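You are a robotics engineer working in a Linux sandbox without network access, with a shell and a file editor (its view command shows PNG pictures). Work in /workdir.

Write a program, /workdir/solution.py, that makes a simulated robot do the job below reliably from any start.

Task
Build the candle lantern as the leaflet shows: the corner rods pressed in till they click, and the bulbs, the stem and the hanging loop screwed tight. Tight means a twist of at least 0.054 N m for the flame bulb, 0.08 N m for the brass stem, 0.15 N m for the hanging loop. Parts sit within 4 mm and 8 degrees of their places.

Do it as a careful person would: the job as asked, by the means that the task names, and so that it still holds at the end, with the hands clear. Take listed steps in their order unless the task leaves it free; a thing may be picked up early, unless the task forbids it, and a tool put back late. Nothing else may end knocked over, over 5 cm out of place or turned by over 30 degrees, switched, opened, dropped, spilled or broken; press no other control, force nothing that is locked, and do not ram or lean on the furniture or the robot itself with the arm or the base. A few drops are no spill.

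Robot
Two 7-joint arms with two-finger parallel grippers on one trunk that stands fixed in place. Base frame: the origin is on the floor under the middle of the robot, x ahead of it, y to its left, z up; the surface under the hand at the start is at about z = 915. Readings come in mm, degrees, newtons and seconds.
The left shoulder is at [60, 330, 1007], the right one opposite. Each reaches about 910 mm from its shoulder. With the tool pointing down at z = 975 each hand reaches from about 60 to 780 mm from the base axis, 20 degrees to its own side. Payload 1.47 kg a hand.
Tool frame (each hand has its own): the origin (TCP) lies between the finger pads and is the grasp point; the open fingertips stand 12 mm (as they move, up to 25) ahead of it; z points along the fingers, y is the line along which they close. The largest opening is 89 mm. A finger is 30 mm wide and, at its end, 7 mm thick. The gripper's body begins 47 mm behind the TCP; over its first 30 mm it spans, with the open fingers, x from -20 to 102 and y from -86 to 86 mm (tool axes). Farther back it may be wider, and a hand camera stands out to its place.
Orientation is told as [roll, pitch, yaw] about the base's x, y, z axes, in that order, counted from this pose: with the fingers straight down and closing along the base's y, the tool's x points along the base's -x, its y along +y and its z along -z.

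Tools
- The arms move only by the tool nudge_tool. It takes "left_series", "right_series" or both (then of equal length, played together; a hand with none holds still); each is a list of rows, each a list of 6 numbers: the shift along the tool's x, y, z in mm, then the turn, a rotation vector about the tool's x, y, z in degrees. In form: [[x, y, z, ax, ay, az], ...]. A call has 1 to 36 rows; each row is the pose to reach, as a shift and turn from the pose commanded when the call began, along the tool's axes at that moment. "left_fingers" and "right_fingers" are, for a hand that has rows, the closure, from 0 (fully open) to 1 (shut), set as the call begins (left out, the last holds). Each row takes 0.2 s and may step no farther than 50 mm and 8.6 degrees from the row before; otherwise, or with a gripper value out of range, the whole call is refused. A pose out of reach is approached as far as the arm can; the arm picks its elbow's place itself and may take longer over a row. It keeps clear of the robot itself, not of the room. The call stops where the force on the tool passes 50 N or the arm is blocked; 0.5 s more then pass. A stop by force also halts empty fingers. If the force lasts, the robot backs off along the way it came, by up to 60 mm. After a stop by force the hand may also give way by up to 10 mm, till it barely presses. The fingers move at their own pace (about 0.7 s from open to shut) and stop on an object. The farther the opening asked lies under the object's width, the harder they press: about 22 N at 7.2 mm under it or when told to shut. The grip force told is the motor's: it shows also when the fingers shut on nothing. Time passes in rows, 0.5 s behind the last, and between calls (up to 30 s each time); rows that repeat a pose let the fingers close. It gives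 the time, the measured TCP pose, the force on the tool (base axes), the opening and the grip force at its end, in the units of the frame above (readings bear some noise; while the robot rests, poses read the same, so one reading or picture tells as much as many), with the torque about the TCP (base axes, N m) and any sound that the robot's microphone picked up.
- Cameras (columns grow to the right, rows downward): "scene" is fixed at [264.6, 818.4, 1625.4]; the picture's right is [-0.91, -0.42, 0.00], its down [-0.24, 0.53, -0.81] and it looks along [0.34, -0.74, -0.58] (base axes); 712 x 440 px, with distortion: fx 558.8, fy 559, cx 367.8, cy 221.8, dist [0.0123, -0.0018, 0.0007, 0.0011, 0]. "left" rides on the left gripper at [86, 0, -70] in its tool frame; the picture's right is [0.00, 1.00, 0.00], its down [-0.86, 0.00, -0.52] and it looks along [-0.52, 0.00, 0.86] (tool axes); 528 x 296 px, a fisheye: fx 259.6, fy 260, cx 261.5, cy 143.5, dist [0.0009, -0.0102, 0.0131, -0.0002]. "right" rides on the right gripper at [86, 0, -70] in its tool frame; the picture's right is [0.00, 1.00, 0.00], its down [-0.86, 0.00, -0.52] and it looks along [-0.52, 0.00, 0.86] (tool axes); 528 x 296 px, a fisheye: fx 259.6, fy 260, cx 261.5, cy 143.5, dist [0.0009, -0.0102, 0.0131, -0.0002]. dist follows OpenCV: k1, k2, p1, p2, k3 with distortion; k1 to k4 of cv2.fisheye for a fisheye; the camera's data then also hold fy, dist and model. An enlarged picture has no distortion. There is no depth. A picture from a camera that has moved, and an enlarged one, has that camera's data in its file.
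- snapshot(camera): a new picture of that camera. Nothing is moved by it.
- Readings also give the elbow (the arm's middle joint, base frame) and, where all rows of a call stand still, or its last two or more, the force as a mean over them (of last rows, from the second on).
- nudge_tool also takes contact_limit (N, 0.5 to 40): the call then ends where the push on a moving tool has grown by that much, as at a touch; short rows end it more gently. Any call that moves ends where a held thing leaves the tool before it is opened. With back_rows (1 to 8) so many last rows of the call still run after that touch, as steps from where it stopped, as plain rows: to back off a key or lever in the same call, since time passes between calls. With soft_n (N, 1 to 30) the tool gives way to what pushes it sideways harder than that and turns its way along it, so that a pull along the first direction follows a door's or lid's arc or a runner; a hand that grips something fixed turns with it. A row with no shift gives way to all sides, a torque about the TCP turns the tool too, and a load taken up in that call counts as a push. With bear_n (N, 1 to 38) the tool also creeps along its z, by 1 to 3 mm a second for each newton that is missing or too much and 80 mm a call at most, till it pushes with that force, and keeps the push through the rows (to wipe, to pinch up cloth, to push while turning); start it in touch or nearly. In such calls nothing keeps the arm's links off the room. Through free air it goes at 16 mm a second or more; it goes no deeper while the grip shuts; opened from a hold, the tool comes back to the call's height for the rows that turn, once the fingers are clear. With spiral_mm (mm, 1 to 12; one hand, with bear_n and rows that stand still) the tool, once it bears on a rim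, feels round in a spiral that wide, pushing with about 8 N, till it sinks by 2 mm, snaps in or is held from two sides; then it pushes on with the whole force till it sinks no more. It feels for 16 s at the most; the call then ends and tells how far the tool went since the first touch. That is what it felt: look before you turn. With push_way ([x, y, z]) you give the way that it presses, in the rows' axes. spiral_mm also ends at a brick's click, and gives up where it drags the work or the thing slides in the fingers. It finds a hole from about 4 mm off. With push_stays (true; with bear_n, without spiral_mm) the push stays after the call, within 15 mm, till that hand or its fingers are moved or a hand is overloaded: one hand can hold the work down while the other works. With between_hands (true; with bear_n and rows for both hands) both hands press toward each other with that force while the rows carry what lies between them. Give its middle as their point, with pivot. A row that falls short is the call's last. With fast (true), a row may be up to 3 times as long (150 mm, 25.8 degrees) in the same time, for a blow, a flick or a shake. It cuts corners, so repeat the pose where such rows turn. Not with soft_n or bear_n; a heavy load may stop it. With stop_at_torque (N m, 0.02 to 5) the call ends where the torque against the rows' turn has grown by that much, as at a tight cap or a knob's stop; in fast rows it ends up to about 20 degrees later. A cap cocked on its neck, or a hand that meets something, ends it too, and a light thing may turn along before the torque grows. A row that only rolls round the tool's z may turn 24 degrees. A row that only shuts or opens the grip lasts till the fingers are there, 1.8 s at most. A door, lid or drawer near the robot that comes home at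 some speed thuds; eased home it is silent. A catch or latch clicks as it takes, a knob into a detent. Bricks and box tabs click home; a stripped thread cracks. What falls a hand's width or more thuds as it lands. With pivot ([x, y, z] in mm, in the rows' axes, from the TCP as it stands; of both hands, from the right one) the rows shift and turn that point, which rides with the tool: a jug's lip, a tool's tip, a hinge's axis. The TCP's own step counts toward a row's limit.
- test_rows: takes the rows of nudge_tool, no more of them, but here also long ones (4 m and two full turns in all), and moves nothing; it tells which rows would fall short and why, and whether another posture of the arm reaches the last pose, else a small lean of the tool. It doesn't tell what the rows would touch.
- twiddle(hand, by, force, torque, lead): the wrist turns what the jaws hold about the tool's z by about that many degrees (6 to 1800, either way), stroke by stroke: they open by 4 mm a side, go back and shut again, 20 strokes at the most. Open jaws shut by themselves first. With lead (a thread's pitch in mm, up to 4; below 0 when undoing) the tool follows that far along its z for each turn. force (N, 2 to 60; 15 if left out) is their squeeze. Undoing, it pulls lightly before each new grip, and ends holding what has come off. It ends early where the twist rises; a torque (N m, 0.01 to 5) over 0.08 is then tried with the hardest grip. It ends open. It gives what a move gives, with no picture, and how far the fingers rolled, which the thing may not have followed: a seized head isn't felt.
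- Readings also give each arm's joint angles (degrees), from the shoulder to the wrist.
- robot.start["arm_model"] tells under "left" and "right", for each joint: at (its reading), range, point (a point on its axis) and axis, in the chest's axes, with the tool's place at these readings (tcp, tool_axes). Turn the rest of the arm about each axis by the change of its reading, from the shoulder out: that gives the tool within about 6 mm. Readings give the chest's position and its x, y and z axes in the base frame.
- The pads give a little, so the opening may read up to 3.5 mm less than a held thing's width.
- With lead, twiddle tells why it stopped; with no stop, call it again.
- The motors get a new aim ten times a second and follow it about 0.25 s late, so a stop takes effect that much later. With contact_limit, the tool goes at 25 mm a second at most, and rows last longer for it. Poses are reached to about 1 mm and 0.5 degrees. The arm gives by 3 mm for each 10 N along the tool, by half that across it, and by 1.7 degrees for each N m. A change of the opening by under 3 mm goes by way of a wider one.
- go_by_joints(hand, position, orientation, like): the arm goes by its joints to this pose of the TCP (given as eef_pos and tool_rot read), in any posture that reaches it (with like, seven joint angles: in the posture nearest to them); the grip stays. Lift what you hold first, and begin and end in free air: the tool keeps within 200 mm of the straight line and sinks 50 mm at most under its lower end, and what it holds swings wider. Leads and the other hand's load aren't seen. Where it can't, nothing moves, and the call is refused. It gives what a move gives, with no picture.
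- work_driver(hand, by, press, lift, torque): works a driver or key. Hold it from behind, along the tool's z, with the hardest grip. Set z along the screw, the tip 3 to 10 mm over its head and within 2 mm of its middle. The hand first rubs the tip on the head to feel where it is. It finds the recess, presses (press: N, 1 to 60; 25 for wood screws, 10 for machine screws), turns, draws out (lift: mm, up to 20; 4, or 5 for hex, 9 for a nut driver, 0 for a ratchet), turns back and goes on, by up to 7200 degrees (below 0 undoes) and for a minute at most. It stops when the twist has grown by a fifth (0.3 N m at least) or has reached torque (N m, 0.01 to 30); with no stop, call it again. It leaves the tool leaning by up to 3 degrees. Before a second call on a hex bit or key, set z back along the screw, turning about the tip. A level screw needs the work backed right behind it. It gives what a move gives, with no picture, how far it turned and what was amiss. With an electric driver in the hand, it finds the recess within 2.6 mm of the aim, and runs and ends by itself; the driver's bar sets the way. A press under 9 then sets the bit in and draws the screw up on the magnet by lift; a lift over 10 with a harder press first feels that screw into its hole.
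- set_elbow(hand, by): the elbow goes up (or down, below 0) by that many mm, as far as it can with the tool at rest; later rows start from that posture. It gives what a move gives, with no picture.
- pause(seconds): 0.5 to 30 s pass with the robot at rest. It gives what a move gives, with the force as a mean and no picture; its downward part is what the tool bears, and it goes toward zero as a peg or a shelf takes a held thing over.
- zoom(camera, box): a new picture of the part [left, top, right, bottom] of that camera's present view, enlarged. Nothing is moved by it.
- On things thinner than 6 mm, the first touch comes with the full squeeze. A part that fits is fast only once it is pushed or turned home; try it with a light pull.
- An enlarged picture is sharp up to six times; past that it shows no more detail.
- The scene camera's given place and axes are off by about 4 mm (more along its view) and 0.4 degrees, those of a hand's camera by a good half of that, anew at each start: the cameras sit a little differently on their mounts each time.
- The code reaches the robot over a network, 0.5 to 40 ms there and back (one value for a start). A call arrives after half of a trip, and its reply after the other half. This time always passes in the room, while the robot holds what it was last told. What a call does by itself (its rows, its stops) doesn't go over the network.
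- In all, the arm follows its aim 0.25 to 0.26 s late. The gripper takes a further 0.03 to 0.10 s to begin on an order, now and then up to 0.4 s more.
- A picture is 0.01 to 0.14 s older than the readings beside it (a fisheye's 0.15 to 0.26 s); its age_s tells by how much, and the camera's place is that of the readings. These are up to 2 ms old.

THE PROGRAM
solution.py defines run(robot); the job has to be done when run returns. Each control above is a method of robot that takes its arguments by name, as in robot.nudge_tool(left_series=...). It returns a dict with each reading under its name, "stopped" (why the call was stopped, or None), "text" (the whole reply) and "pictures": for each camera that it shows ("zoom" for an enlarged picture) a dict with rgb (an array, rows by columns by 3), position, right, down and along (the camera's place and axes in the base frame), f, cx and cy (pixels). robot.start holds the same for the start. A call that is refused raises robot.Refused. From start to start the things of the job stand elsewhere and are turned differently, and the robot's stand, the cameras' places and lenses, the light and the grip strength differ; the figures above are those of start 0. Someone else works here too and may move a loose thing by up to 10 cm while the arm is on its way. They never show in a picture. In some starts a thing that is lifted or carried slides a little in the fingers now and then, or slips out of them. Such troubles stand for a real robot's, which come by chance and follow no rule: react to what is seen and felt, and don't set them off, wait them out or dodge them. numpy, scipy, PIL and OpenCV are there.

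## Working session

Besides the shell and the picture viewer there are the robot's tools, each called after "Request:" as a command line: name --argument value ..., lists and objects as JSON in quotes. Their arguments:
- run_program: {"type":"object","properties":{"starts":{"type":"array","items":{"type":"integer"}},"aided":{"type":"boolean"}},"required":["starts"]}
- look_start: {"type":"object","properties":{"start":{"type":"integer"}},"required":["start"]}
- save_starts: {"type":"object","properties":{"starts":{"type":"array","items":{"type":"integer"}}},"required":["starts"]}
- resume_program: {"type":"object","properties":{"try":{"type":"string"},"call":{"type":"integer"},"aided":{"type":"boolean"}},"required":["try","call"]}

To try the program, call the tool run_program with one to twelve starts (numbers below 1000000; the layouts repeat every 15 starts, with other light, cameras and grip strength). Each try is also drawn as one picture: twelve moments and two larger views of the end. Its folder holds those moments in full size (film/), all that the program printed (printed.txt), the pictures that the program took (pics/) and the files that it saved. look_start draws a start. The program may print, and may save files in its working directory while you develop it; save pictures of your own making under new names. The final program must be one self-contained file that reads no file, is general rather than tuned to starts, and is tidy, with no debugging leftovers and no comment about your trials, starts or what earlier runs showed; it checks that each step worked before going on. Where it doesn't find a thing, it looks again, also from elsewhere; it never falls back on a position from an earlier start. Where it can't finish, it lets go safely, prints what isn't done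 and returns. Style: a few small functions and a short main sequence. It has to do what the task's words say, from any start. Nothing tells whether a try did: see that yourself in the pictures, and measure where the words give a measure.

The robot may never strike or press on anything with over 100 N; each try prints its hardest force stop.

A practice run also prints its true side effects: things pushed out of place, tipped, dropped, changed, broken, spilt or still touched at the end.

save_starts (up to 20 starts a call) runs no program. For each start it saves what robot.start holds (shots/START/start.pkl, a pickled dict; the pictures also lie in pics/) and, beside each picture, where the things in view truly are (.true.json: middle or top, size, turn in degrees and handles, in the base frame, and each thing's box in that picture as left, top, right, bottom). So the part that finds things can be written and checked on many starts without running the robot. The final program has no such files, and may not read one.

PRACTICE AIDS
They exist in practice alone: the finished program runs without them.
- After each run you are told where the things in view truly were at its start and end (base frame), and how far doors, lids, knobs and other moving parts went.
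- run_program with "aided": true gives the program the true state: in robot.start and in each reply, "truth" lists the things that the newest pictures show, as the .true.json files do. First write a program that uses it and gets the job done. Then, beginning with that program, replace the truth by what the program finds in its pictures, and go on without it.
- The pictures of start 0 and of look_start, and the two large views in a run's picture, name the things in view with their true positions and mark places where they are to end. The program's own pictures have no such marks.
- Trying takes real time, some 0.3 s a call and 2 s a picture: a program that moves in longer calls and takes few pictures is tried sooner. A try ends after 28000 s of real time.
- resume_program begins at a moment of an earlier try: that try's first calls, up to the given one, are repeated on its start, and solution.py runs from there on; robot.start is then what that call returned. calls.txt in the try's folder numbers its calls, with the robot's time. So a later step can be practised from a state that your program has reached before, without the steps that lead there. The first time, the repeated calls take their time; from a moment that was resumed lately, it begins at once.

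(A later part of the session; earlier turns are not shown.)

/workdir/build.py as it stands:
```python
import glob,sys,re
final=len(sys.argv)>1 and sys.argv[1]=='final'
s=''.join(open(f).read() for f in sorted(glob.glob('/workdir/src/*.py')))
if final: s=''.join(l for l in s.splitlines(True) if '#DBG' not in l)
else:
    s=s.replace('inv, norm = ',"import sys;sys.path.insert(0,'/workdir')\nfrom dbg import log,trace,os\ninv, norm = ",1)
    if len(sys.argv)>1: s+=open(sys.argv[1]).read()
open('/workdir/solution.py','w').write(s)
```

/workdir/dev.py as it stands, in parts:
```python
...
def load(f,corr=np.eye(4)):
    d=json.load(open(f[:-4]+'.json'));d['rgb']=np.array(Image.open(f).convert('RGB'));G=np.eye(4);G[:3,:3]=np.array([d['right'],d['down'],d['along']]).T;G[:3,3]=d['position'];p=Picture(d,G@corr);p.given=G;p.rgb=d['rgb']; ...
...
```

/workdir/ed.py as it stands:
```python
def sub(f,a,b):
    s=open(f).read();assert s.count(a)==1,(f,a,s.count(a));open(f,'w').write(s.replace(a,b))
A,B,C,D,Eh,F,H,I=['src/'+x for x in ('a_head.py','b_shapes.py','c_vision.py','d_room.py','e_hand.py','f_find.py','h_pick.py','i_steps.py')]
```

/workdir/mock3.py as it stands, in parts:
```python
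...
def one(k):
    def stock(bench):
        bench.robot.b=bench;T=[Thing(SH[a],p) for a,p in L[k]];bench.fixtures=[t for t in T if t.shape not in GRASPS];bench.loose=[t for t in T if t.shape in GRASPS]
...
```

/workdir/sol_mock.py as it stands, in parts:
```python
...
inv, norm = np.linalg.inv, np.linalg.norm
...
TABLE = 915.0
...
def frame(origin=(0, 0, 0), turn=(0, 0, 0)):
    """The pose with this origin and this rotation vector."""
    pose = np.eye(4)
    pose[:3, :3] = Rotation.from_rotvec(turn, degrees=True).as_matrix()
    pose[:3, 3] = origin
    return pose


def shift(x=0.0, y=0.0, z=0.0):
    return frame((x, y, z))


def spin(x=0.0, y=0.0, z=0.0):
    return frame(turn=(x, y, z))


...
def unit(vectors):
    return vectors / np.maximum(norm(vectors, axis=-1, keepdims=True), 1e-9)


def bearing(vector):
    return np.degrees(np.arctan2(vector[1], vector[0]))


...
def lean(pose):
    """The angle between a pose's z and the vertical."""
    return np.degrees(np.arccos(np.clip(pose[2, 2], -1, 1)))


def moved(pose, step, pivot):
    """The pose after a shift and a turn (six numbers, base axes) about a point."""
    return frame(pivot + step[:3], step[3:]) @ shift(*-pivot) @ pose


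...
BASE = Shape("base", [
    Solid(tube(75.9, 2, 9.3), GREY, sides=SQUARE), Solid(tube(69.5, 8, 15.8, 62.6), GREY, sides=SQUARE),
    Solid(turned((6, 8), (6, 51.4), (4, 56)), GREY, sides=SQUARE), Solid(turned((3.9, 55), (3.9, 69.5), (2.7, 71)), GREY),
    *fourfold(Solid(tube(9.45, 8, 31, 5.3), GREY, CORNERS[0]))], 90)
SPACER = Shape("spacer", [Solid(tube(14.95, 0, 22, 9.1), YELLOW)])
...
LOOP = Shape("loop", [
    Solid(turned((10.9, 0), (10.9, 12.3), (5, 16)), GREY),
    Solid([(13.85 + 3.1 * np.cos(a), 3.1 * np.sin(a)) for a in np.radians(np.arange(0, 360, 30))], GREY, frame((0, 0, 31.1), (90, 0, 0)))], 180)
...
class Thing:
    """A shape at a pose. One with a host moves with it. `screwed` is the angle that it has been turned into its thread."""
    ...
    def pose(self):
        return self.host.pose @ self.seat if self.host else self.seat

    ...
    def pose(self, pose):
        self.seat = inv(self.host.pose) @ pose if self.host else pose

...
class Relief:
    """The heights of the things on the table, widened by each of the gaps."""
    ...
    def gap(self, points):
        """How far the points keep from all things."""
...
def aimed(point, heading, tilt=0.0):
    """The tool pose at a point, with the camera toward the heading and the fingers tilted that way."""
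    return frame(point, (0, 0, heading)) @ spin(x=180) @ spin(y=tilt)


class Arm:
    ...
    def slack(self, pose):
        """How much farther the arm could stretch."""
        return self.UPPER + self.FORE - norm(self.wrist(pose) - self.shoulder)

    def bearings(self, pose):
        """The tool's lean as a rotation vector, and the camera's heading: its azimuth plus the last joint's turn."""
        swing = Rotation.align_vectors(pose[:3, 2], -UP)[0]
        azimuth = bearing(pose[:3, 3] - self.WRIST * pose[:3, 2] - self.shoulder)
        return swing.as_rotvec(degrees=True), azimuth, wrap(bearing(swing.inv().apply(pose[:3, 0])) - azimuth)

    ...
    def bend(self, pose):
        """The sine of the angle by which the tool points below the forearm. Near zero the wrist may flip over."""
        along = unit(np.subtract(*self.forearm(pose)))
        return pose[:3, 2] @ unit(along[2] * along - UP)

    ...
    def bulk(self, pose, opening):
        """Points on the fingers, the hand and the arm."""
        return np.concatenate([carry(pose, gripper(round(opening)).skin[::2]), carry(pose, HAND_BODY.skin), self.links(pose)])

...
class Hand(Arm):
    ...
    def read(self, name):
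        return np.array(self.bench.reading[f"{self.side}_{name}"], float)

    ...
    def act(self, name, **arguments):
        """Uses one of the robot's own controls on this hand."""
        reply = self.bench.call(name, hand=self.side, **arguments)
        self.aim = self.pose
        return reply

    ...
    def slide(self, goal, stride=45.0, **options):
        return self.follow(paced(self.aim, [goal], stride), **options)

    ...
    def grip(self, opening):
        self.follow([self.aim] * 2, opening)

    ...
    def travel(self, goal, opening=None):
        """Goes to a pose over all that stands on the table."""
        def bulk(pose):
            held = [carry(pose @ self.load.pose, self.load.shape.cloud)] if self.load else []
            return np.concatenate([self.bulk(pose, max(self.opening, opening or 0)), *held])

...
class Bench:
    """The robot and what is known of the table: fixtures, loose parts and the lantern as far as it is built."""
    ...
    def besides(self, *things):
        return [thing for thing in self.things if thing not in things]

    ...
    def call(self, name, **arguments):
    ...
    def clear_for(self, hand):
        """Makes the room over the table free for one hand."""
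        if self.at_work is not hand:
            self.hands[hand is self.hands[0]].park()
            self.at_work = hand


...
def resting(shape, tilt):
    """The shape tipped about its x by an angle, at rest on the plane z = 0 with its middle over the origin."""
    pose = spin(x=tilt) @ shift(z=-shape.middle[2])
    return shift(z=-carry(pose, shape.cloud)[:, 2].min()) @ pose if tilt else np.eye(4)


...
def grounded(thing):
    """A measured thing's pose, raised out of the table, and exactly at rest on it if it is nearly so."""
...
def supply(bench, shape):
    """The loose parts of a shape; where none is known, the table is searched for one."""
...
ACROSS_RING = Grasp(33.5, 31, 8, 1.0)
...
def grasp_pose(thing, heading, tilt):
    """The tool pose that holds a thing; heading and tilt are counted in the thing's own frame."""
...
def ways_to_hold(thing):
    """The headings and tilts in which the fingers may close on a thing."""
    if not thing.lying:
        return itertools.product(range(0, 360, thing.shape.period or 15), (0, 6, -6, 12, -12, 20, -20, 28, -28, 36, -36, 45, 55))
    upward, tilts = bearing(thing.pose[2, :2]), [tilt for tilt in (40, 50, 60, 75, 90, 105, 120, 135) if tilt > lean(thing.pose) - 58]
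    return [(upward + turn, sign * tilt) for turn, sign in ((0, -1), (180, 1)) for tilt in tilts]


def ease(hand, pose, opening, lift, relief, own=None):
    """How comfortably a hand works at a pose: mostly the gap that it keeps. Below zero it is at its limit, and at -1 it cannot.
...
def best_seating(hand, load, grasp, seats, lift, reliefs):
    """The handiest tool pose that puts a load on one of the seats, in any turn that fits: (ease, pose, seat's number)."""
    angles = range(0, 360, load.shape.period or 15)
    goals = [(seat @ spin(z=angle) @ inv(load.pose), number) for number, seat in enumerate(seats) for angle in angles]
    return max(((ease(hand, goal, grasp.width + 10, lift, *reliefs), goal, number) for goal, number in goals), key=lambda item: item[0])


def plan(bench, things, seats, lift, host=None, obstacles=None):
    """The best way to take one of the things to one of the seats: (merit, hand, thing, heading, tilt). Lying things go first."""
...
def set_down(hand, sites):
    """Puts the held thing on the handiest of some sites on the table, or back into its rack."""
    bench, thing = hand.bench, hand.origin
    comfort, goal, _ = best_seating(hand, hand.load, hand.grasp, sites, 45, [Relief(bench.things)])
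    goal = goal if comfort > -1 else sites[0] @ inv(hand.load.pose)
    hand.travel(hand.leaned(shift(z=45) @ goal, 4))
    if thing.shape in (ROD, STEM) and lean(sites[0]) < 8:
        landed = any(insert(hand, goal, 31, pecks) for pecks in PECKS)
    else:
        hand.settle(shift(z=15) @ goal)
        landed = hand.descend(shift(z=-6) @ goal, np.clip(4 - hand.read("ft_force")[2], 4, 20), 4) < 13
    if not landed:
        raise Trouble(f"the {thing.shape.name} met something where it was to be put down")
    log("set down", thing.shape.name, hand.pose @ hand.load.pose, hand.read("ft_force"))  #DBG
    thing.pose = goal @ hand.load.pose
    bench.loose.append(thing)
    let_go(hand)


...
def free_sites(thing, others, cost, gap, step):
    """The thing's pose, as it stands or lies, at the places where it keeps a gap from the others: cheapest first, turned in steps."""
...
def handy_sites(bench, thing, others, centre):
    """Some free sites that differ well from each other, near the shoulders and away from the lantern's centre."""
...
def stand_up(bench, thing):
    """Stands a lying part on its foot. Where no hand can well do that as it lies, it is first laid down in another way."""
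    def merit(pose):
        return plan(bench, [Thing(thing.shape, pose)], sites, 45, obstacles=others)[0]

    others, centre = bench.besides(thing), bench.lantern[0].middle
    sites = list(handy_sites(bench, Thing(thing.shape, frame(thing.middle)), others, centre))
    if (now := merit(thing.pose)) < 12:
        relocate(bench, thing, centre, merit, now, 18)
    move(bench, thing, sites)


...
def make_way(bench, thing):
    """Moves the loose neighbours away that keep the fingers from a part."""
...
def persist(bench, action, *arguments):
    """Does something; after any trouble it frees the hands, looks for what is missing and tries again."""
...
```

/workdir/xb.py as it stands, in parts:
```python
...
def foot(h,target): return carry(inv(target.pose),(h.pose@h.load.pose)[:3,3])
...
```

```bash
cd /workdir; cat > m4.py <<'E'
exec(open('mock3.py').read().split("    loop=b.stock(LOOP)[0]")[0]+"    return b\n")
b=one(4);p0=b.stock(LOOP)[0].middle
loop=Thing(LOOP,frame((p0[0],p0[1],TABLE),(0,0,90))@resting(LOOP,103));b.loose=[loop]
others=b.besides(loop);sites=list(handy_sites(b,Thing(LOOP,frame(loop.middle)),others,b.lantern[0].middle))
print([dbg.fmt(s) for s in sites[:6]])
rel=Relief(others),Relief([loop])
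for h in b.hands:
  for hd,t in ways_to_hold(loop):
    p=grasp_pose(loop,hd,t);load=Thing(LOOP,inv(p)@loop.pose)
    e,g,_=best_seating(h,load,ACROSS_RING,sites,45,(Relief(others),Relief([])))
    print(h.side,round(hd),t,round(ease(h,p,45,45,*rel),1),round(h.bend(p),2),round(180-lean(p)),'|',round(e,1),round(h.bend(g),2),round(180-lean(g)),round(h.slack(g)),dbg.fmt(g))
E
python3 m4.py
```

```text
['<535.0,355.0,0.0 y0.0 l0.0>', '<535.0,355.0,0.0 y-45.0 l0.0>', '<535.0,355.0,0.0 y45.0 l0.0>', '<535.0,355.0,0.0 y-90.0 l0.0>', '<495.0,355.0,0.0 y45.0 l0.0>', '<495.0,355.0,0.0 y-90.0 l0.0>']
left 90 -50 -1.0 0.41 53 | -1 0.74 50 175 <535.0,377.8,34.1 y90.0 l130.0>
left 90 -60 -1.0 0.72 43 | -1 0.66 60 168 <535.0,378.5,30.9 y90.0 l120.0>
left 90 -75 -1.0 0.93 28 | -1.0 0.54 75 158 <535.0,377.8,26.3 y90.0 l105.0>
left 90 -90 -1.0 1.0 13 | -1.0 0.4 90 150 <535.0,375.7,24.6 y59.2 l90.0>
left 90 -105 -1.0 0.94 2 | -1.0 0.25 105 143 <535.0,373.9,26.9 y-90.0 l75.0>
left 90 -120 -1.0 0.75 17 | -1.0 0.11 120 136 <535.0,377.1,27.9 y-90.0 l60.0>
left 90 -135 -1.0 0.43 32 | -1.0 -0.03 135 132 <535.0,377.3,24.0 y-90.0 l45.0>
left 270 50 -1.0 0.41 53 | 19.4 0.22 50 372 <518.9,378.9,34.1 y45.0 l130.0>
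left 270 60 -1 0.72 43 | 19.3 0.12 60 416 <478.4,343.4,30.9 y45.0 l120.0>
left 270 75 20.0 0.93 28 | -1.0 0.54 75 158 <535.0,377.8,26.3 y-90.0 l105.0>
left 270 90 20.0 1.0 13 | -1.0 0.4 90 150 <535.0,375.7,24.6 y-59.2 l90.0>
left 270 105 20.0 0.94 2 | -1.0 0.25 105 143 <535.0,373.9,26.9 y90.0 l75.0>
left 270 120 20.0 0.75 17 | -1.0 0.11 120 136 <535.0,377.1,27.9 y90.0 l60.0>
left 270 135 20.0 0.43 32 | -1.0 -0.03 135 132 <535.0,377.3,24.0 y90.0 l45.0>
right 90 -50 -1.0 0.53 53 | -1.0 0.53 50 -322 <535.0,377.8,34.1 y90.0 l130.0>
right 90 -60 -1.0 0.64 43 | -1.0 0.41 60 -347 <535.0,378.5,30.9 y90.0 l120.0>
right 90 -75 -1.0 0.8 28 | -1.0 0.23 75 -374 <535.0,377.8,26.3 y90.0 l105.0>
right 90 -90 -1.0 0.92 13 | -1.0 0.05 90 -386 <535.0,375.7,24.6 y59.2 l90.0>
right 90 -105 -1.0 0.98 2 | -1.0 -0.13 105 -382 <535.0,373.9,26.9 y-90.0 l75.0>
right 90 -120 -1.0 0.97 17 | -1.0 -0.32 120 -366 <535.0,377.1,27.9 y-90.0 l60.0>
right 90 -135 -1.0 0.88 32 | -1.0 -0.5 135 -335 <535.0,377.3,24.0 y-90.0 l45.0>
right 270 50 -1.0 0.53 53 | 19.8 0.31 50 87 <478.9,343.9,34.1 y45.0 l130.0>
right 270 60 -1.0 0.64 43 | 19.8 0.16 60 54 <518.4,378.4,30.9 y45.0 l120.0>
right 270 75 -1.0 0.8 28 | -1.0 0.23 75 -374 <535.0,377.8,26.3 y-90.0 l105.0>
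right 270 90 -1.0 0.92 13 | -1.0 0.05 90 -386 <535.0,375.7,24.6 y-59.2 l90.0>
right 270 105 -1.0 0.98 2 | -1.0 -0.13 105 -382 <535.0,373.9,26.9 y90.0 l75.0>
right 270 120 -1.0 0.97 17 | -1.0 -0.32 120 -366 <535.0,377.1,27.9 y90.0 l60.0>
right 270 135 -1.0 0.88 32 | -1.0 -0.5 135 -335 <535.0,377.3,24.0 y90.0 l45.0>
```

```bash
cd /workdir; cat >> m4.py <<'E'
print()
for s in list(handy_sites(b,loop,others,b.lantern[0].middle))[:8]:
    t=Thing(LOOP,s);print(dbg.fmt(s),round(bearing(s[:3,2])),plan(b,[t],sites,45,obstacles=others)[0],plan(b,[loop],[s],45)[0])
    h=b.hands[0];rel=Relief(others),Relief([t])
    for hd,tl in ways_to_hold(t):
        if abs(tl)<70:
            p=grasp_pose(t,hd,tl);P=h.bulk(p,45.5);print('    ',round(hd),tl,round(ease(h,p,45.5,45,*rel),1),'bend',round(h.bend(p),2),'w',round(h.bearings(p)[2]),'low',round(P[:,2].min()-TABLE,1),rel[0].gap(P),round(h.slack(p)))
E
python3 m4.py | tail -41
```

```text
<511.6,355.0,13.4 y90.0 l103.0> 0 -1.0 30.38515140151071
     90 -50 -1.0 bend 0.41 w 178 low 3.0 30 -9
     90 -60 -1.0 bend 0.72 w 178 low 3.4 30 25
     270 50 -1.0 bend 0.41 w -2 low -26.5 -1 -9
     270 60 -1 bend 0.72 w -2 low -4.2 -1 25
<518.4,371.6,13.4 y45.0 l103.0> -45 -1.0 30.327875596406848
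     90 -50 -1 bend 0.71 w 146 low 3.0 -1 54
     90 -60 -1 bend 0.83 w 145 low 3.4 -1 79
     270 50 -1 bend 0.71 w -34 low -26.5 -1 54
     270 60 -1 bend 0.83 w -35 low -4.2 -1 79
<518.4,338.4,13.4 y135.0 l103.0> 45 -1.0 30.33570394734671
     90 -50 -1 bend 0.68 w -151 low 3.0 -1 40
     90 -60 8.5 bend 0.81 w -149 low 3.4 6 67
     270 50 -1 bend 0.68 w 29 low -26.5 -1 40
     270 60 -1 bend 0.81 w 31 low -4.2 -1 67
<535.0,378.4,13.4 y0.0 l103.0> -90 -1.0 30.268256268014866
     90 -50 -1 bend 0.69 w 111 low 3.0 -1 200
     90 -60 -1 bend 0.76 w 108 low 3.4 -1 205
     270 50 -1 bend 0.69 w -69 low -26.5 -1 200
     270 60 -1 bend 0.76 w -72 low -4.2 -1 205
<535.0,331.6,13.4 y180.0 l103.0> 90 -1.0 30.276403747140172
     90 -50 -1 bend 0.72 w -117 low 3.0 -1 178
     90 -60 -1 bend 0.79 w -113 low 3.4 -1 185
     270 50 -1 bend 0.72 w 63 low -26.5 -1 178
     270 60 -1 bend 0.79 w 67 low -4.2 -1 185
<551.6,371.6,13.4 y-45.0 l103.0> -135 -1.0 30.20618520298094
     90 -50 9.3 bend 0.2 w 66 low 3.0 6 365
     90 -60 15.4 bend 0.39 w 61 low 3.4 12 343
     270 50 -1 bend 0.2 w -114 low -26.5 -1 365
     270 60 -1 bend 0.39 w -119 low -4.2 -1 343
<551.6,338.4,13.4 y-135.0 l103.0> 135 -1.0 30.2146717980974
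     90 -50 15.3 bend 0.29 w -73 low 3.0 12 345
     90 -60 19.3 bend 0.45 w -69 low 3.4 30 327
     270 50 -1 bend 0.29 w 107 low -26.5 -1 345
     270 60 -1 bend 0.45 w 111 low -4.2 -1 327
<558.4,355.0,13.4 y-90.0 l103.0> 180 -1.0 -1.0
     90 -50 -1.0 bend -0.24 w -5 low 3.0 30 429
     90 -60 20.0 bend 0.11 w -5 low 3.4 30 399
     270 50 -1.0 bend -0.24 w 175 low -26.5 -1 429
     270 60 -1.0 bend 0.11 w 175 low -4.2 -1 399
```

```bash
cd /workdir; python3 - <<'E'
from ed import *
sub(H,'(40, 50, 60, 75, 90, 105, 120, 135)','(40, 50, 60, 70, 90, 105, 120, 135)')
sub(I,'''    sites = list(handy_sites(bench, Thing(thing.shape, frame(thing.middle)), others, centre))''',
'''    sites = [site @ spin(x=tip) for site in handy_sites(bench, Thing(thing.shape, frame(thing.middle)), others, centre) for tip in (-8, 8)]''')
sub(I,'''    """Stands a lying part on its foot. Where no hand can well do that as it lies, it is first laid down in another way."""''',
'''    """Stands a lying part on its foot, letting it go a little tipped so that the hand keeps off the table.
    Where no hand can well do that as it lies, it is first laid down in another way."""''')
sub(H,'''    thing.pose = goal @ hand.load.pose
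''','''    thing.pose = grounded(Thing(thing.shape, goal @ hand.load.pose))
''')
E
python3 build.py; cp solution.py sol_mock.py; python3 -c "
from solution import *
print(LOOP.radius,np.radians(8)*LOOP.radius)"; (timeout 500 python3 mock3.py 2 8 > m1.txt 2>&1 &) ; timeout 500 python3 mock3.py 1 4  > m3.txt 2>&1; sleep 5; cat m1.txt m3.txt
```

```text
31.35782398381622 4.378378198227505
== 2 loop [ 350. -250.] base [519. 131.]
  20 no hand can take the loop to its place  -1 None 0 0 None
  80 ok  13 left 90 -50; set down loop;  29.4 left 180 0
  140 ok  21.6 right 90 -50; set down loop;  29.2 left 0 0
  200 ok  21.6 left 90 -50; set down loop;  29.4 left 180 0
  260 ok  21.6 right 90 -50; set down loop;  29.1 left 180 0
  320 no hand can take the loop to its place  -1 None 0 0 None
== 1 loop [313. -85.] base [390. 135.]
  10 ok  20.2 right 270 70; set down loop;  29.3 left 180 0
  70 ok  30 left 90 -105; set down loop;  21.4 right 90 -50; set down loop;  26 left 0 6
  130 ok  21.6 right 90 -50; set down loop;  26 left 0 6
  190 ok  21.6 left 90 -50; set down loop;  29.6 left 180 0
  250 ok  21.2 left 90 -50; set down loop;  29.6 left 180 0
  310 ok  19.2 right 90 -50; set down loop;  26 left 0 6
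== 4 loop [535. 350.] base [522. 114.]
  40 ok  20.2 left 270 70; set down loop;  29.3 left 180 0
  100 ok  14 left 270 70; set down loop;  29.3 left 180 0
  160 ok  20 left 270 70; set down loop;  29.3 left 180 0
  220 ok  21.8 left 90 -50; set down loop;  29.1 left 180 0
  280 ok  30.2 left 270 105; set down loop;  20.2 left 270 70; set down loop;  29.3 left 180 0
  340 ok  20.2 left 270 70; set down loop;  29.3 left 180 0
```

```bash
cd /workdir; cat > exp/stand.py <<'E'


def release(hand):
    load,hand.load=hand.load,None;w=hand.grasp.width
    hand.grip(w+24);hand.bench.call('pause',seconds=1.5)
    log('TESTDROP',load.shape.name,hand.pose@load.pose)
    hand.load=load;hand.grip(0)
def flip(bench,h):
    sd=np.sign(h.shoulder[1]);bench.clear_for(h)
    def show(t): log(t,h.side,h.read('joint angles').round(),h.pose)
    h.travel(aimed(h.shoulder+(400,-150*sd,150),0));show('plain')
    p=h.pose;_,az,w=h.bearings(p);rot=Rotation.from_matrix(p[:3,:3]*(-1,1,-1)).as_euler('xyz',degrees=True)
    for q in (p,aimed(h.shoulder+(480,-150*sd,250),-17*sd,35)):
        rot=Rotation.from_matrix(q[:3,:3]*(-1,1,-1)).as_euler('xyz',degrees=True)
        try: h.act('go_by_joints',position=q[:3,3].tolist(),orientation=rot.tolist(),like=[-sd*az,0,0,100,170,-70,170])
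        except Trouble as e: log('refused',e)
        show('flipped?')
        if abs(h.read('joint angles')[4])>100: break
    for k in range(3):
        try: h.travel(aimed(h.shoulder+(330,-150*sd,150),20));show('after');break
        except Trouble as e: log('T',e);show('stuck')
def run(robot):
    bench=Bench(robot);seed=int(abs(robot.start['left_eef_pos'][0])*10);r=np.random.default_rng(seed)
    try:
        persist(bench,take_stock)
        base=bench.stock(BASE)[0];bench.loose.remove(base);bench.lantern.append(base)
        for k in range(2):
            loop=supply(bench,LOOP)[0]
            if loop.lying: persist(bench,stand_up,loop)
            c=base.middle;aim=np.array([(400,-120,TABLE),(430,330,TABLE),(380,280,TABLE)][(seed+k)%3])
            site=next(free_sites(Thing(SPACER,frame(aim)),bench.besides(loop),lambda p:3*max(200-norm((p-c)[:2]),0)+.5*norm(p-aim)+5*max(70-min(norm((p-t.middle)[:2]) for t in bench.besides(loop)),0),30,45))
            sites=[site@spin(z=a) for a in range(0,180,30)];r.shuffle(sites)
            hand=persist(bench,take,[loop],sites[:2],45)
            _,goal,_=best_seating(hand,hand.load,hand.grasp,sites[:2],45,[Relief(bench.things)])
            hand.travel(shift(z=60)@goal);p=hand.pose@hand.load.pose;a=r.choice([-48,48])
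            gs=[moved(hand.pose,np.r_[0,0,TABLE+28-p[2,3],s*a*unit(hand.pose[:3,0]*(1,1,0))],p[:3,3]) for s in (1,-1)]
            goal=max(gs,key=lambda g:min(Relief(bench.things).gap(hand.bulk(g,30)),hand.slack(g),9))
            hand.slide(goal)
            try: release(hand)
            except Trouble: pass
            persist(bench,empty_hands)
            loop=supply(bench,LOOP)[0];log('LOOP',loop.pose)
            def up(bench):
                loop=supply(bench,LOOP)[0]
                if loop.lying: make_way(bench,loop);stand_up(bench,loop)
            persist(bench,up);log('STOOD',bench.stock(LOOP)[0].pose)
        print('done')
    except Trouble as trouble: print('gave up',trouble)
    persist(bench,retire)
    flip(bench,bench.hands[seed%2])
E
python3 build.py exp/stand.py
```

```text
(no output)
```

Request:
run_program --starts '[121,124,125,132]' --aided true

```text
start 121: the program ran to its end; ended at 234 s after 141 calls; force stops 0; side effects: none; picture: runs/034_start121/film.png
truly, at the start (base frame, mm): lantern base middle [616.0, 57.0, 951.0], turned 82.0 degrees; brass spacer middle [494.0, 198.0, 926.0], turned 133.0 degrees; candle arm cross middle [662.0, 321.0, 945.0], turned -59.0 degrees; candle sleeve middle [391.0, 33.0, 937.0], turned -101.0 degrees; candle sleeve middle [471.0, -57.0, 937.0], turned 62.0 degrees; candle sleeve middle [487.0, -128.0, 937.0], turned 65.0 degrees; candle sleeve middle [581.0, -360.0, 937.0], turned -158.0 degrees; arched top frame middle [433.0, 357.0, 945.0], turned 3.0 degrees; brass rosette middle [480.0, 30.0, 919.0], turned 2.0 degrees; flame bulb middle [390.0, -67.0, 944.0], turned 160.0 degrees; corner rod middle [697.0, -124.0, 1004.0], turned 178.0 degrees; flame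 bulb middle [338.0, -276.0, 944.0], turned -55.0 degrees; corner rod middle [696.0, -173.0, 1004.0], turned 178.0 degrees; flame bulb middle [507.0, -263.0, 944.0], turned -76.0 degrees; corner rod middle [695.0, -223.0, 1004.0], turned 178.0 degrees; flame bulb middle [489.0, -325.0, 944.0], turned -93.0 degrees
truly, at the end (base frame, mm): lantern base middle [616.0, 57.0, 951.0], turned 82.0 degrees; brass spacer middle [494.0, 198.0, 926.0], turned 133.0 degrees; candle arm cross middle [662.0, 321.0, 945.0], turned -59.0 degrees; candle sleeve middle [391.0, 33.0, 937.0], turned -101.0 degrees; candle sleeve middle [471.0, -57.0, 937.0], turned 62.0 degrees; candle sleeve middle [487.0, -128.0, 937.0], turned 65.0 degrees; candle sleeve middle [581.0, -360.0, 937.0], turned -158.0 degrees; arched top frame middle [433.0, 357.0, 945.0], turned 3.0 degrees; brass rosette middle [480.0, 30.0, 919.0], turned 2.0 degrees; flame bulb middle [390.0, -67.0, 944.0], turned 160.0 degrees; corner rod middle [697.0, -124.0, 1004.0], turned 178.0 degrees; flame bulb middle [338.0, -276.0, 944.0], turned -55.0 degrees; corner rod middle [696.0, -173.0, 1004.0], turned 178.0 degrees; flame bulb middle [507.0, -263.0, 944.0], turned -76.0 degrees; corner rod middle [695.0, -223.0, 1004.0], turned 178.0 degrees; flame bulb middle [489.0, -325.0, 944.0], turned -93.0 degrees
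done

start 124: the program ran to its end; ended at 225 s after 136 calls; force stops 0; side effects: none; picture: runs/034_start124/film.png
truly, at the start (base frame, mm): lantern base middle [522.0, 114.0, 951.0], turned 168.0 degrees; brass spacer middle [604.0, 253.0, 926.0], turned -86.0 degrees; candle arm cross middle [614.0, 398.0, 945.0], turned -88.0 degrees; candle sleeve middle [482.0, 259.0, 937.0], turned -160.0 degrees; candle sleeve middle [346.0, -27.0, 937.0], turned -31.0 degrees; candle sleeve middle [371.0, 95.0, 937.0], turned -177.0 degrees; candle sleeve middle [754.0, -180.0, 937.0], turned -163.0 degrees; arched top frame middle [420.0, 412.0, 945.0], turned -140.0 degrees; brass rosette middle [332.0, 218.0, 919.0], turned 140.0 degrees; flame bulb middle [713.0, 78.0, 944.0], turned -175.0 degrees; corner rod middle [631.0, -53.0, 1004.0], turned 180.0 degrees; flame bulb middle [305.0, 97.0, 944.0], turned 147.0 degrees; corner rod middle [630.0, -103.0, 1004.0], turned 180.0 degrees; flame bulb middle [324.0, -113.0, 944.0], turned 94.0 degrees; corner rod middle [630.0, -153.0, 1004.0], turned 180.0 degrees; flame bulb middle [529.0, -105.0, 944.0], turned 23.0 degrees
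truly, at the end (base frame, mm): lantern base middle [522.0, 114.0, 951.0], turned 168.0 degrees; brass spacer middle [604.0, 253.0, 926.0], turned -86.0 degrees; candle arm cross middle [614.0, 398.0, 945.0], turned -88.0 degrees; candle sleeve middle [482.0, 259.0, 937.0], turned -160.0 degrees; candle sleeve middle [346.0, -27.0, 937.0], turned -31.0 degrees; candle sleeve middle [371.0, 95.0, 937.0], turned -177.0 degrees; candle sleeve middle [754.0, -180.0, 937.0], turned -163.0 degrees; arched top frame middle [420.0, 412.0, 945.0], turned -140.0 degrees; brass rosette middle [332.0, 218.0, 919.0], turned 140.0 degrees; flame bulb middle [713.0, 78.0, 944.0], turned -175.0 degrees; corner rod middle [631.0, -53.0, 1004.0], turned 180.0 degrees; flame bulb middle [305.0, 97.0, 944.0], turned 147.0 degrees; corner rod middle [630.0, -103.0, 1004.0], turned 180.0 degrees; flame bulb middle [324.0, -113.0, 944.0], turned 94.0 degrees; corner rod middle [630.0, -153.0, 1004.0], turned 180.0 degrees; flame bulb middle [529.0, -105.0, 944.0], turned 23.0 degrees
done

start 125: the program ran to its end; ended at 259 s after 162 calls; force stops 0; side effects: none; picture: runs/034_start125/film.png
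truly, at the start (base frame, mm): lantern base middle [530.0, 119.0, 951.0], turned -89.0 degrees; brass spacer middle [669.0, 151.0, 926.0], turned 139.0 degrees; candle arm cross middle [670.0, 373.0, 945.0], turned 10.0 degrees; candle sleeve middle [390.0, -265.0, 937.0], turned -44.0 degrees; candle sleeve middle [482.0, -118.0, 937.0], turned 132.0 degrees; candle sleeve middle [704.0, 42.0, 937.0], turned 100.0 degrees; candle sleeve middle [328.0, -197.0, 937.0], turned -96.0 degrees; arched top frame middle [501.0, 368.0, 945.0], turned 93.0 degrees; brass rosette middle [362.0, 188.0, 919.0], turned 143.0 degrees; flame bulb middle [385.0, 251.0, 944.0], turned -154.0 degrees; corner rod middle [599.0, -36.0, 1004.0], turned -171.0 degrees; flame bulb middle [532.0, -224.0, 944.0], turned -25.0 degrees; corner rod middle [607.0, -85.0, 1004.0], turned -171.0 degrees; flame bulb middle [418.0, 14.0, 944.0], turned -64.0 degrees; corner rod middle [615.0, -135.0, 1004.0], turned -171.0 degrees; flame bulb middle [328.0, -6.0, 944.0], turned -101.0 degrees
truly, at the end (base frame, mm): lantern base middle [530.0, 119.0, 951.0], turned -89.0 degrees; brass spacer middle [669.0, 151.0, 926.0], turned 139.0 degrees; candle arm cross middle [670.0, 373.0, 945.0], turned 10.0 degrees; candle sleeve middle [390.0, -265.0, 937.0], turned -44.0 degrees; candle sleeve middle [482.0, -118.0, 937.0], turned 132.0 degrees; candle sleeve middle [704.0, 42.0, 937.0], turned 100.0 degrees; candle sleeve middle [328.0, -197.0, 937.0], turned -96.0 degrees; arched top frame middle [501.0, 368.0, 945.0], turned 93.0 degrees; brass rosette middle [362.0, 188.0, 919.0], turned 143.0 degrees; flame bulb middle [385.0, 251.0, 944.0], turned -154.0 degrees; corner rod middle [599.0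, -36.0, 1004.0], turned -171.0 degrees; flame bulb middle [532.0, -224.0, 944.0], turned -25.0 degrees; corner rod middle [607.0, -85.0, 1004.0], turned -171.0 degrees; flame bulb middle [418.0, 14.0, 944.0], turned -64.0 degrees; corner rod middle [615.0, -135.0, 1004.0], turned -171.0 degrees; flame bulb middle [328.0, -6.0, 944.0], turned -101.0 degrees
Trying again: the loop slipped out of the fingers.
done

start 132: the program ran to its end; ended at 342 s after 211 calls; force stops 0; side effects: none; picture: runs/034_start132/film.png
truly, at the start (base frame, mm): lantern base middle [514.0, 94.0, 951.0], turned -102.0 degrees; brass spacer middle [603.0, 231.0, 926.0], turned -118.0 degrees; candle arm cross middle [659.0, 378.0, 945.0], turned 70.0 degrees; candle sleeve middle [355.0, -264.0, 937.0], turned 145.0 degrees; candle sleeve middle [344.0, 143.0, 937.0], turned 84.0 degrees; candle sleeve middle [732.0, 88.0, 937.0], turned 10.0 degrees; candle sleeve middle [518.0, -258.0, 937.0], turned 84.0 degrees; arched top frame middle [405.0, 339.0, 945.0], turned -163.0 degrees; brass rosette middle [539.0, 229.0, 919.0], turned 166.0 degrees; flame bulb middle [513.0, -323.0, 944.0], turned -161.0 degrees; corner rod middle [626.0, -44.0, 1004.0], turned 179.0 degrees; flame bulb middle [333.0, -36.0, 944.0], turned 141.0 degrees; corner rod middle [625.0, -94.0, 1004.0], turned 179.0 degrees; flame bulb middle [521.0, -181.0, 944.0], turned 66.0 degrees; corner rod middle [623.0, -144.0, 1004.0], turned 179.0 degrees; flame bulb middle [512.0, -127.0, 944.0], turned 67.0 degrees
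truly, at the end (base frame, mm): lantern base middle [514.0, 94.0, 951.0], turned -102.0 degrees; brass spacer middle [603.0, 231.0, 926.0], turned -118.0 degrees; candle arm cross middle [659.0, 378.0, 945.0], turned 70.0 degrees; candle sleeve middle [355.0, -264.0, 937.0], turned 145.0 degrees; candle sleeve middle [344.0, 143.0, 937.0], turned 84.0 degrees; candle sleeve middle [732.0, 88.0, 937.0], turned 10.0 degrees; candle sleeve middle [518.0, -258.0, 937.0], turned 84.0 degrees; arched top frame middle [405.0, 339.0, 945.0], turned -163.0 degrees; brass rosette middle [539.0, 229.0, 919.0], turned 166.0 degrees; flame bulb middle [513.0, -323.0, 944.0], turned -161.0 degrees; corner rod middle [626.0, -44.0, 1004.0], turned 179.0 degrees; flame bulb middle [333.0, -36.0, 944.0], turned 141.0 degrees; corner rod middle [625.0, -94.0, 1004.0], turned 179.0 degrees; flame bulb middle [521.0, -181.0, 944.0], turned 66.0 degrees; corner rod middle [623.0, -144.0, 1004.0], turned 179.0 degrees; flame bulb middle [512.0, -127.0, 944.0], turned 67.0 degrees
done
```

```bash
cd /workdir; for s in 121 124 125 132; do echo == $s; grep -v -E "large|mount|small|at grasp|locate|seen " runs/034_start$s/log.txt | cut -c1-230; grep -c go_by runs/034_start$s/trace.txt; done
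```

```text
== 121
77 110s plan loop 30.9 left 0 0 <312.6,-84.3,0.0 y-29.4 l0.0>
85 153s took loop left 0 o 6.2 g 27.8 [0.51 -0.02 46.8]
91 164s TESTDROP loop <430.0,242.1,29.1 y-29.7 l47.8>
102 178s inspect loop <430.0,240.0,0.0 y-29.7 l0.0> 29.2 <428.5,239.5,0.0 y-29.5 l0.5> 0.89
103 180s LOOP <428.3,239.6,0.0 y-29.5 l0.0>
103 180s STOOD <428.3,239.6,0.0 y-29.5 l0.0>
103 180s plan loop 30.9 left 0 0 <428.3,239.6,0.0 y-29.5 l0.0>
112 190s took loop left 0 o 6.8 g 27.8 [0.09 -0.49 46.5]
118 199s TESTDROP loop <385.5,234.9,27.3 y-29.8 l47.9>
131 215s inspect loop <385.0,235.0,0.0 y-29.8 l0.0> 27.3 <385.5,235.5,-0.7 y-29.3 l0.3> 0.92
132 217s LOOP <385.4,235.5,0.0 y-29.3 l0.0>
132 217s STOOD <385.4,235.5,0.0 y-29.3 l0.0>
137 228s plain left [9 -7 10 93 1 94 19] <461.2,179.7,241.5 y-0.3 l179.7>
138 229s flipped? left [-26 -10 41 93 6 94 15] <460.7,179.4,241.8 y-0.3 l179.6>
139 231s flipped? left [18 -16 -1 100 -1 61 1] <540.5,180.2,342.2 y-17.2 l145.0>
141 234s after left [14 -20 8 105 3 95 42] <390.3,179.4,242.5 y20.0 l179.9>
8
== 124
78 108s plan loop 26 left 0 12 <739.8,185.3,0.0 y48.3 l0.0>
85 148s took loop left 12 o 6.4 g 27.2 [-12.2 0.14 44.9]
91 160s TESTDROP loop <385.4,271.3,27.8 y0.0 l48.0>
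101 172s inspect loop <385.0,270.0,0.0 y0.0 l0.0> 27.8 <386.3,270.3,-0.9 y3.9 l0.4> 0.9
102 175s LOOP <386.1,270.4,0.0 y3.9 l0.0>
102 175s STOOD <386.1,270.4,0.0 y3.9 l0.0>
102 175s plan loop 31 left 0 0 <386.1,270.4,0.0 y3.9 l0.0>
109 184s took loop left 0 o 6.3 g 27.1 [0.05 0.08 46]
115 193s TESTDROP loop <374.5,275.3,27.5 y0.0 l47.9>
125 205s inspect loop <375.0,275.0,0.0 y0.0 l0.0> 27.5 <374.1,270.9,-0.8 y0.1 l0.5> 0.9
126 208s LOOP <373.9,270.9,0.0 y0.1 l0.0>
126 208s STOOD <373.9,270.9,0.0 y0.1 l0.0>
132 219s plain right [18 -8 2 94 0 94 20] <459.8,-180.1,242.3 y-0.2 l179.7>
133 221s flipped? right [-27 -10 41 94 7 94 15] <460.0,-179.7,242.8 y-0.1 l179.7>
134 222s flipped? right [18 -16 -1 100 -1 61 1] <540.1,-180.7,342.3 y17.0 l145.1>
136 225s after right [20 -20 3 105 1 95 3] <389.6,-179.2,241.4 y20.3 l179.7>
7
== 125
76 108s plan loop 30.7 left 180 0 <360.5,82.8,0.0 y78.9 l0.0>
87 154s took loop left 0 o 6.4 g 28.1 [0.46 0.49 46.1]
88 156s TROUBLE the loop slipped out of the fingers
99 170s inspect loop <360.9,80.3,0.0 y77.4 l0.0> 45.3 <362.2,81.4,-1.6 y76.6 l1.1> 0.84
100 172s plan loop 30.7 left 180 0 <362.0,81.9,0.0 y76.6 l0.0>
108 181s took loop left 0 o 6.4 g 27.9 [0.1 0.32 46.2]
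114 192s TESTDROP loop <385.1,327.8,28.6 y149.5 l47.8>
125 205s inspect loop <385.0,330.0,0.0 y149.5 l0.0> 28.6 <383.1,326.3,-1.5 y150.4 l0.8> 0.9
126 208s LOOP <382.7,326.2,0.0 y150.4 l0.0>
126 208s STOOD <382.7,326.2,0.0 y150.4 l0.0>
126 208s plan loop 30.9 left 180 0 <382.7,326.2,0.0 y150.4 l0.0>
136 219s took loop left 0 o 6.4 g 27.6 [-0.36 0.37 46.4]
142 228s TESTDROP loop <364.9,320.6,27.9 y-179.9 l48.1>
152 241s inspect loop <365.0,320.0,0.0 y-179.9 l0.0> 27.9 <364.3,324.5,-1.5 y179.8 l0.6> 0.86
153 243s LOOP <364.1,324.6,0.0 y179.8 l0.0>
153 243s STOOD <364.1,324.6,0.0 y179.8 l0.0>
158 253s plain right [6 -7 14 93 2 94 19] <459.7,-177.5,241.2 y-0.0 l179.8>
159 254s flipped? right [-27 -10 42 93 7 94 15] <459.5,-177.0,241.2 y-0.1 l179.7>
160 256s flipped? right [18 -16 -1 100 -1 61 1] <540.1,-179.7,341.9 y17.0 l145.3>
162 258s after right [20 -20 3 105 1 94 3] <390.7,-180.8,242.9 y20.1 l179.8>
5
== 132
79 112s plan loop 30.9 right 0 0 <331.6,202.0,0.0 y33.3 l0.0>
92 163s took loop right 0 o 6.2 g 27.7 [0.3 0.06 46.9]
98 173s TESTDROP loop <399.4,-24.3,27.7 y30.0 l47.7>
110 188s inspect loop <400.0,-25.0,0.0 y30.0 l0.0> 27.7 <395.0,-17.8,-1.1 y29.8 l0.3> 0.8
111 190s LOOP <395.0,-17.9,0.0 y29.8 l0.0>
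111 190s STOOD <395.0,-17.9,0.0 y29.8 l0.0>
111 190s plan loop 30.7 left 0 0 <395.0,-17.9,0.0 y29.8 l0.0>
126 211s took loop left 0 o 6.5 g 27.8 [0.08 -0.31 47.2]
132 222s TESTDROP loop <519.4,358.6,30.6 y-30.1 l48.0>
143 235s inspect loop <520.0,360.0,0.0 y-30.1 l0.0> 30.6 <549.9,392.3,-5.2 y-31.3 l21.9> 0.27
163 270s inspect loop <531.2,370.1,11.7 y143.1 l103.0> 20 <531.0,369.5,13.3 y147.2 l106.0> 0.66
164 271s LOOP <530.9,369.2,13.4 y-33.9 l103.0>
164 271s plan loop 29 left 90 105 <530.9,369.2,13.4 y-33.9 l103.0>
173 286s took loop left 105 o 33.6 g 23.6 [-31.2 0.61 11.8]
178 295s set down loop <554.9,374.6,13.7 y56.0 l103.1> [0.5 -0.4 1.2]
181 297s plan loop 20 left 270 70 <554.6,374.8,13.5 y-122.0 l103.0>
189 307s took loop left 70 o 33.8 g 24.6 [-17 0.65 31.5]
196 319s set down loop <352.8,-135.8,2.3 y90.0 l7.7> [-0.3 -0.3 0.8]
199 322s STOOD <353.4,-135.6,0.0 y91.2 l0.0>
207 335s plain left [20 -7 1 94 0 94 20] <459.6,181.3,242.6 y-0.2 l179.9>
208 337s flipped? left [-26 -10 41 93 7 94 14] <459.7,181.3,242.5 y-0.3 l179.8>
209 338s flipped? left [18 -16 -1 100 -1 62 1] <540.2,179.8,342.4 y-17.1 l145.3>
211 342s after left [14 -20 8 106 3 94 42] <388.9,178.6,241.5 y19.9 l179.8>
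13
```

```bash
cd /workdir; cp -r src src_034; python3 build.py; cp solution.py sol_mock.py; (timeout 280 python3 mock.py 031_start128 031_start130 031_start133 031_start135 028_start122 > m1.txt 2>&1 &) ; timeout 280 python3 mock2.py 14 17 30 34 52 > m3.txt 2>&1; sleep 3; cut -c1-900 m1.txt m3.txt
```

```text
The lantern is built.
== 128 40 s
base 31 left 0 0; set down base <540.0,155.0,-6.0 y-50.0 l0.0> [0.9 0.8 0.5]; loop 31 right 0 0; set down loop <350.0,5.0,-4.0 y83.7 l0.0> [0 -0.1 -0.4]; spacer 32.6 left 15 0; cross 28.8 left 0 0; sleeve 30 left 315 0; sleeve 30 left 300 0; sleeve 29.6 right 30 0; sleeve 23 right 15 28; bulb 30.4 left 330 0; bulb 30.4 left 315 0; bulb 30.3 left 300 0; bulb 26.8 right 45 6; rod 30.8 right 60 0; rod 30.4 right 60 0; rod 27.5 left 315 6; rod 26.7 left 330 12; stem 26.5 right 0 20; top frame 31.9 left 90 0; rosette 30.3 left 0 0; loop 30 left 180 0
The lantern is built.
== 130 38 s
base 30.7 left 270 0; set down base <390.0,150.0,-6.0 y89.3 l0.0> [-0.4 -0.1 0.3]; rosette 27.1 left 345 20; set down rosette <405.0,-90.0,-4.0 y-1.8 l0.0> [-0.4 -0.1 0.3]; spacer 32.6 left 345 0; cross 28.2 left 0 0; sleeve 30 right 30 0; sleeve 30 right 0 0; sleeve 29.9 right 30 0; sleeve 21.8 left 345 36; bulb 30.3 left 300 0; bulb 30.2 left 270 0; bulb 29.8 right 135 0; bulb 23.5 right 15 28; rod 30.8 right 60 0; rod 30.9 right 0 0; rod 30.7 right 60 0; rod 26.7 right 315 12; stem 31.6 right 45 0; top frame 32 left 0 0; rosette 30.4 left 315 0; loop 30.3 left 0 0
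The lantern is built.
== 133 41 s
base 30.9 left 0 0; set down base <485.0,35.0,-6.0 y-0.9 l0.0> [0 -0.9 0.1]; rosette 29.5 left 330 6; set down rosette <525.0,320.0,-4.0 y30.0 l0.0> [0 -0.9 0.1]; loop 30.9 right 0 0; set down loop <350.0,-160.0,-4.0 y68.6 l0.0> [-0.8 0.7 -0.4]; spacer 32.7 left 315 0; cross 28.7 left 0 0; sleeve 30 right 345 0; sleeve 29.8 right 315 0; sleeve 29.7 right 75 0; sleeve 25.3 right 15 12; bulb 30.4 left 300 0; bulb 30.4 right 15 0; bulb 30.2 right 60 0; bulb 23.6 right 15 28; rod 30.8 right 60 0; rod 30.8 right 60 0; rod 30.6 right 60 0; rod 27.8 right 30 6; stem 31.9 right 0 0; top frame 31.9 left 0 0; rosette 30.2 left 330 0; loop 29.9 left 180 0
Trying again: no rosette was found.
Trying again: no rosette was found.
Trying again: no rosette was found.
Trying again: no rosette was found.
Trying again: no rosette was found.
Trying again: no rosette was found.
Trying again: no rosette was found.
Gave up: no rosette was found. Not done: rod, rod, rod, rod, stem, top frame, rosette, loop.
== 135 38 s
base 30.8 left 270 0; set down base <535.0,125.0,-6.0 y36.6 l0.0> [-0.3 0.6 -0.5]; spacer 32.2 left 30 0; cross 28.8 left 0 0; sleeve 30 left 300 0; sleeve 30 left 315 0; sleeve 29.4 right 240 0; sleeve 24.6 right 15 20; bulb 19.1 left -178.3 -50; bulb 30.4 left 315 0; bulb 30.3 right 30 0; bulb 24.2 left 240 -20; TROUBLE no rosette was found; TROUBLE no rosette was found; TROUBLE no rosette was found; TROUBLE no rosette was found; TROUBLE no rosette was found; TROUBLE no rosette was found; TROUBLE no rosette was found; TROUBLE no rosette was found
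The lantern is built.
== 122 38 s
loop 31 right 0 0; set down loop <350.0,-250.0,-4.0 y54.7 l0.0> [0 0.1 0.5]; spacer 28.1 left 345 12; cross 28.8 left 0 0; sleeve 30 left 300 0; sleeve 26.5 left 330 6; sleeve 25.6 right 0 12; sleeve 23.9 right 30 20; bulb 30.4 left 315 0; bulb 30.4 left 300 0; bulb 30.4 right 60 0; bulb 29.8 left 315 0; rod 30.9 right 60 0; rod 30.8 right 60 0; rod 25.5 right 45 20; rod 25.4 right 45 20; stem 26.8 right 15 12; top frame 32 left 0 0; rosette 27.3 left 285 6; loop 29.6 left 180 0
== 14 38s 'The lantern is built.' moves ['base', 'loop'] low ['bulb 14.4 right 240 55 <764.0,-330.1,0.0 y-172.9 l0.0>'] []
== 17 47s 'The lantern is built.' moves ['loop', 'bulb'] low ['bulb 18.5 right 90 -50 <499.3,-138.3,14.8 y21.8 l96.0>'] []
== 30 64s 'The lantern is built.' moves ['spacer', 'sleeve', 'bulb', 'rosette', 'base'] low [] []
== 34 59s 'The lantern is built.' moves ['base', 'rosette', 'loop', 'loop'] low ['loop 19.2 left 180 55 <797.4,-92.5,0.0 y128.4 l0.0>'] []
== 52 57s 'The lantern is built.' moves ['bulb'] low ['bulb 12.9 right 15 45 <720.1,-44.4,0.0 y73.9 l0.0>', 'bulb 18.9 left 90 -50 <546.3,-261.7,14.8 y-114.0 l96.0>'] []
```

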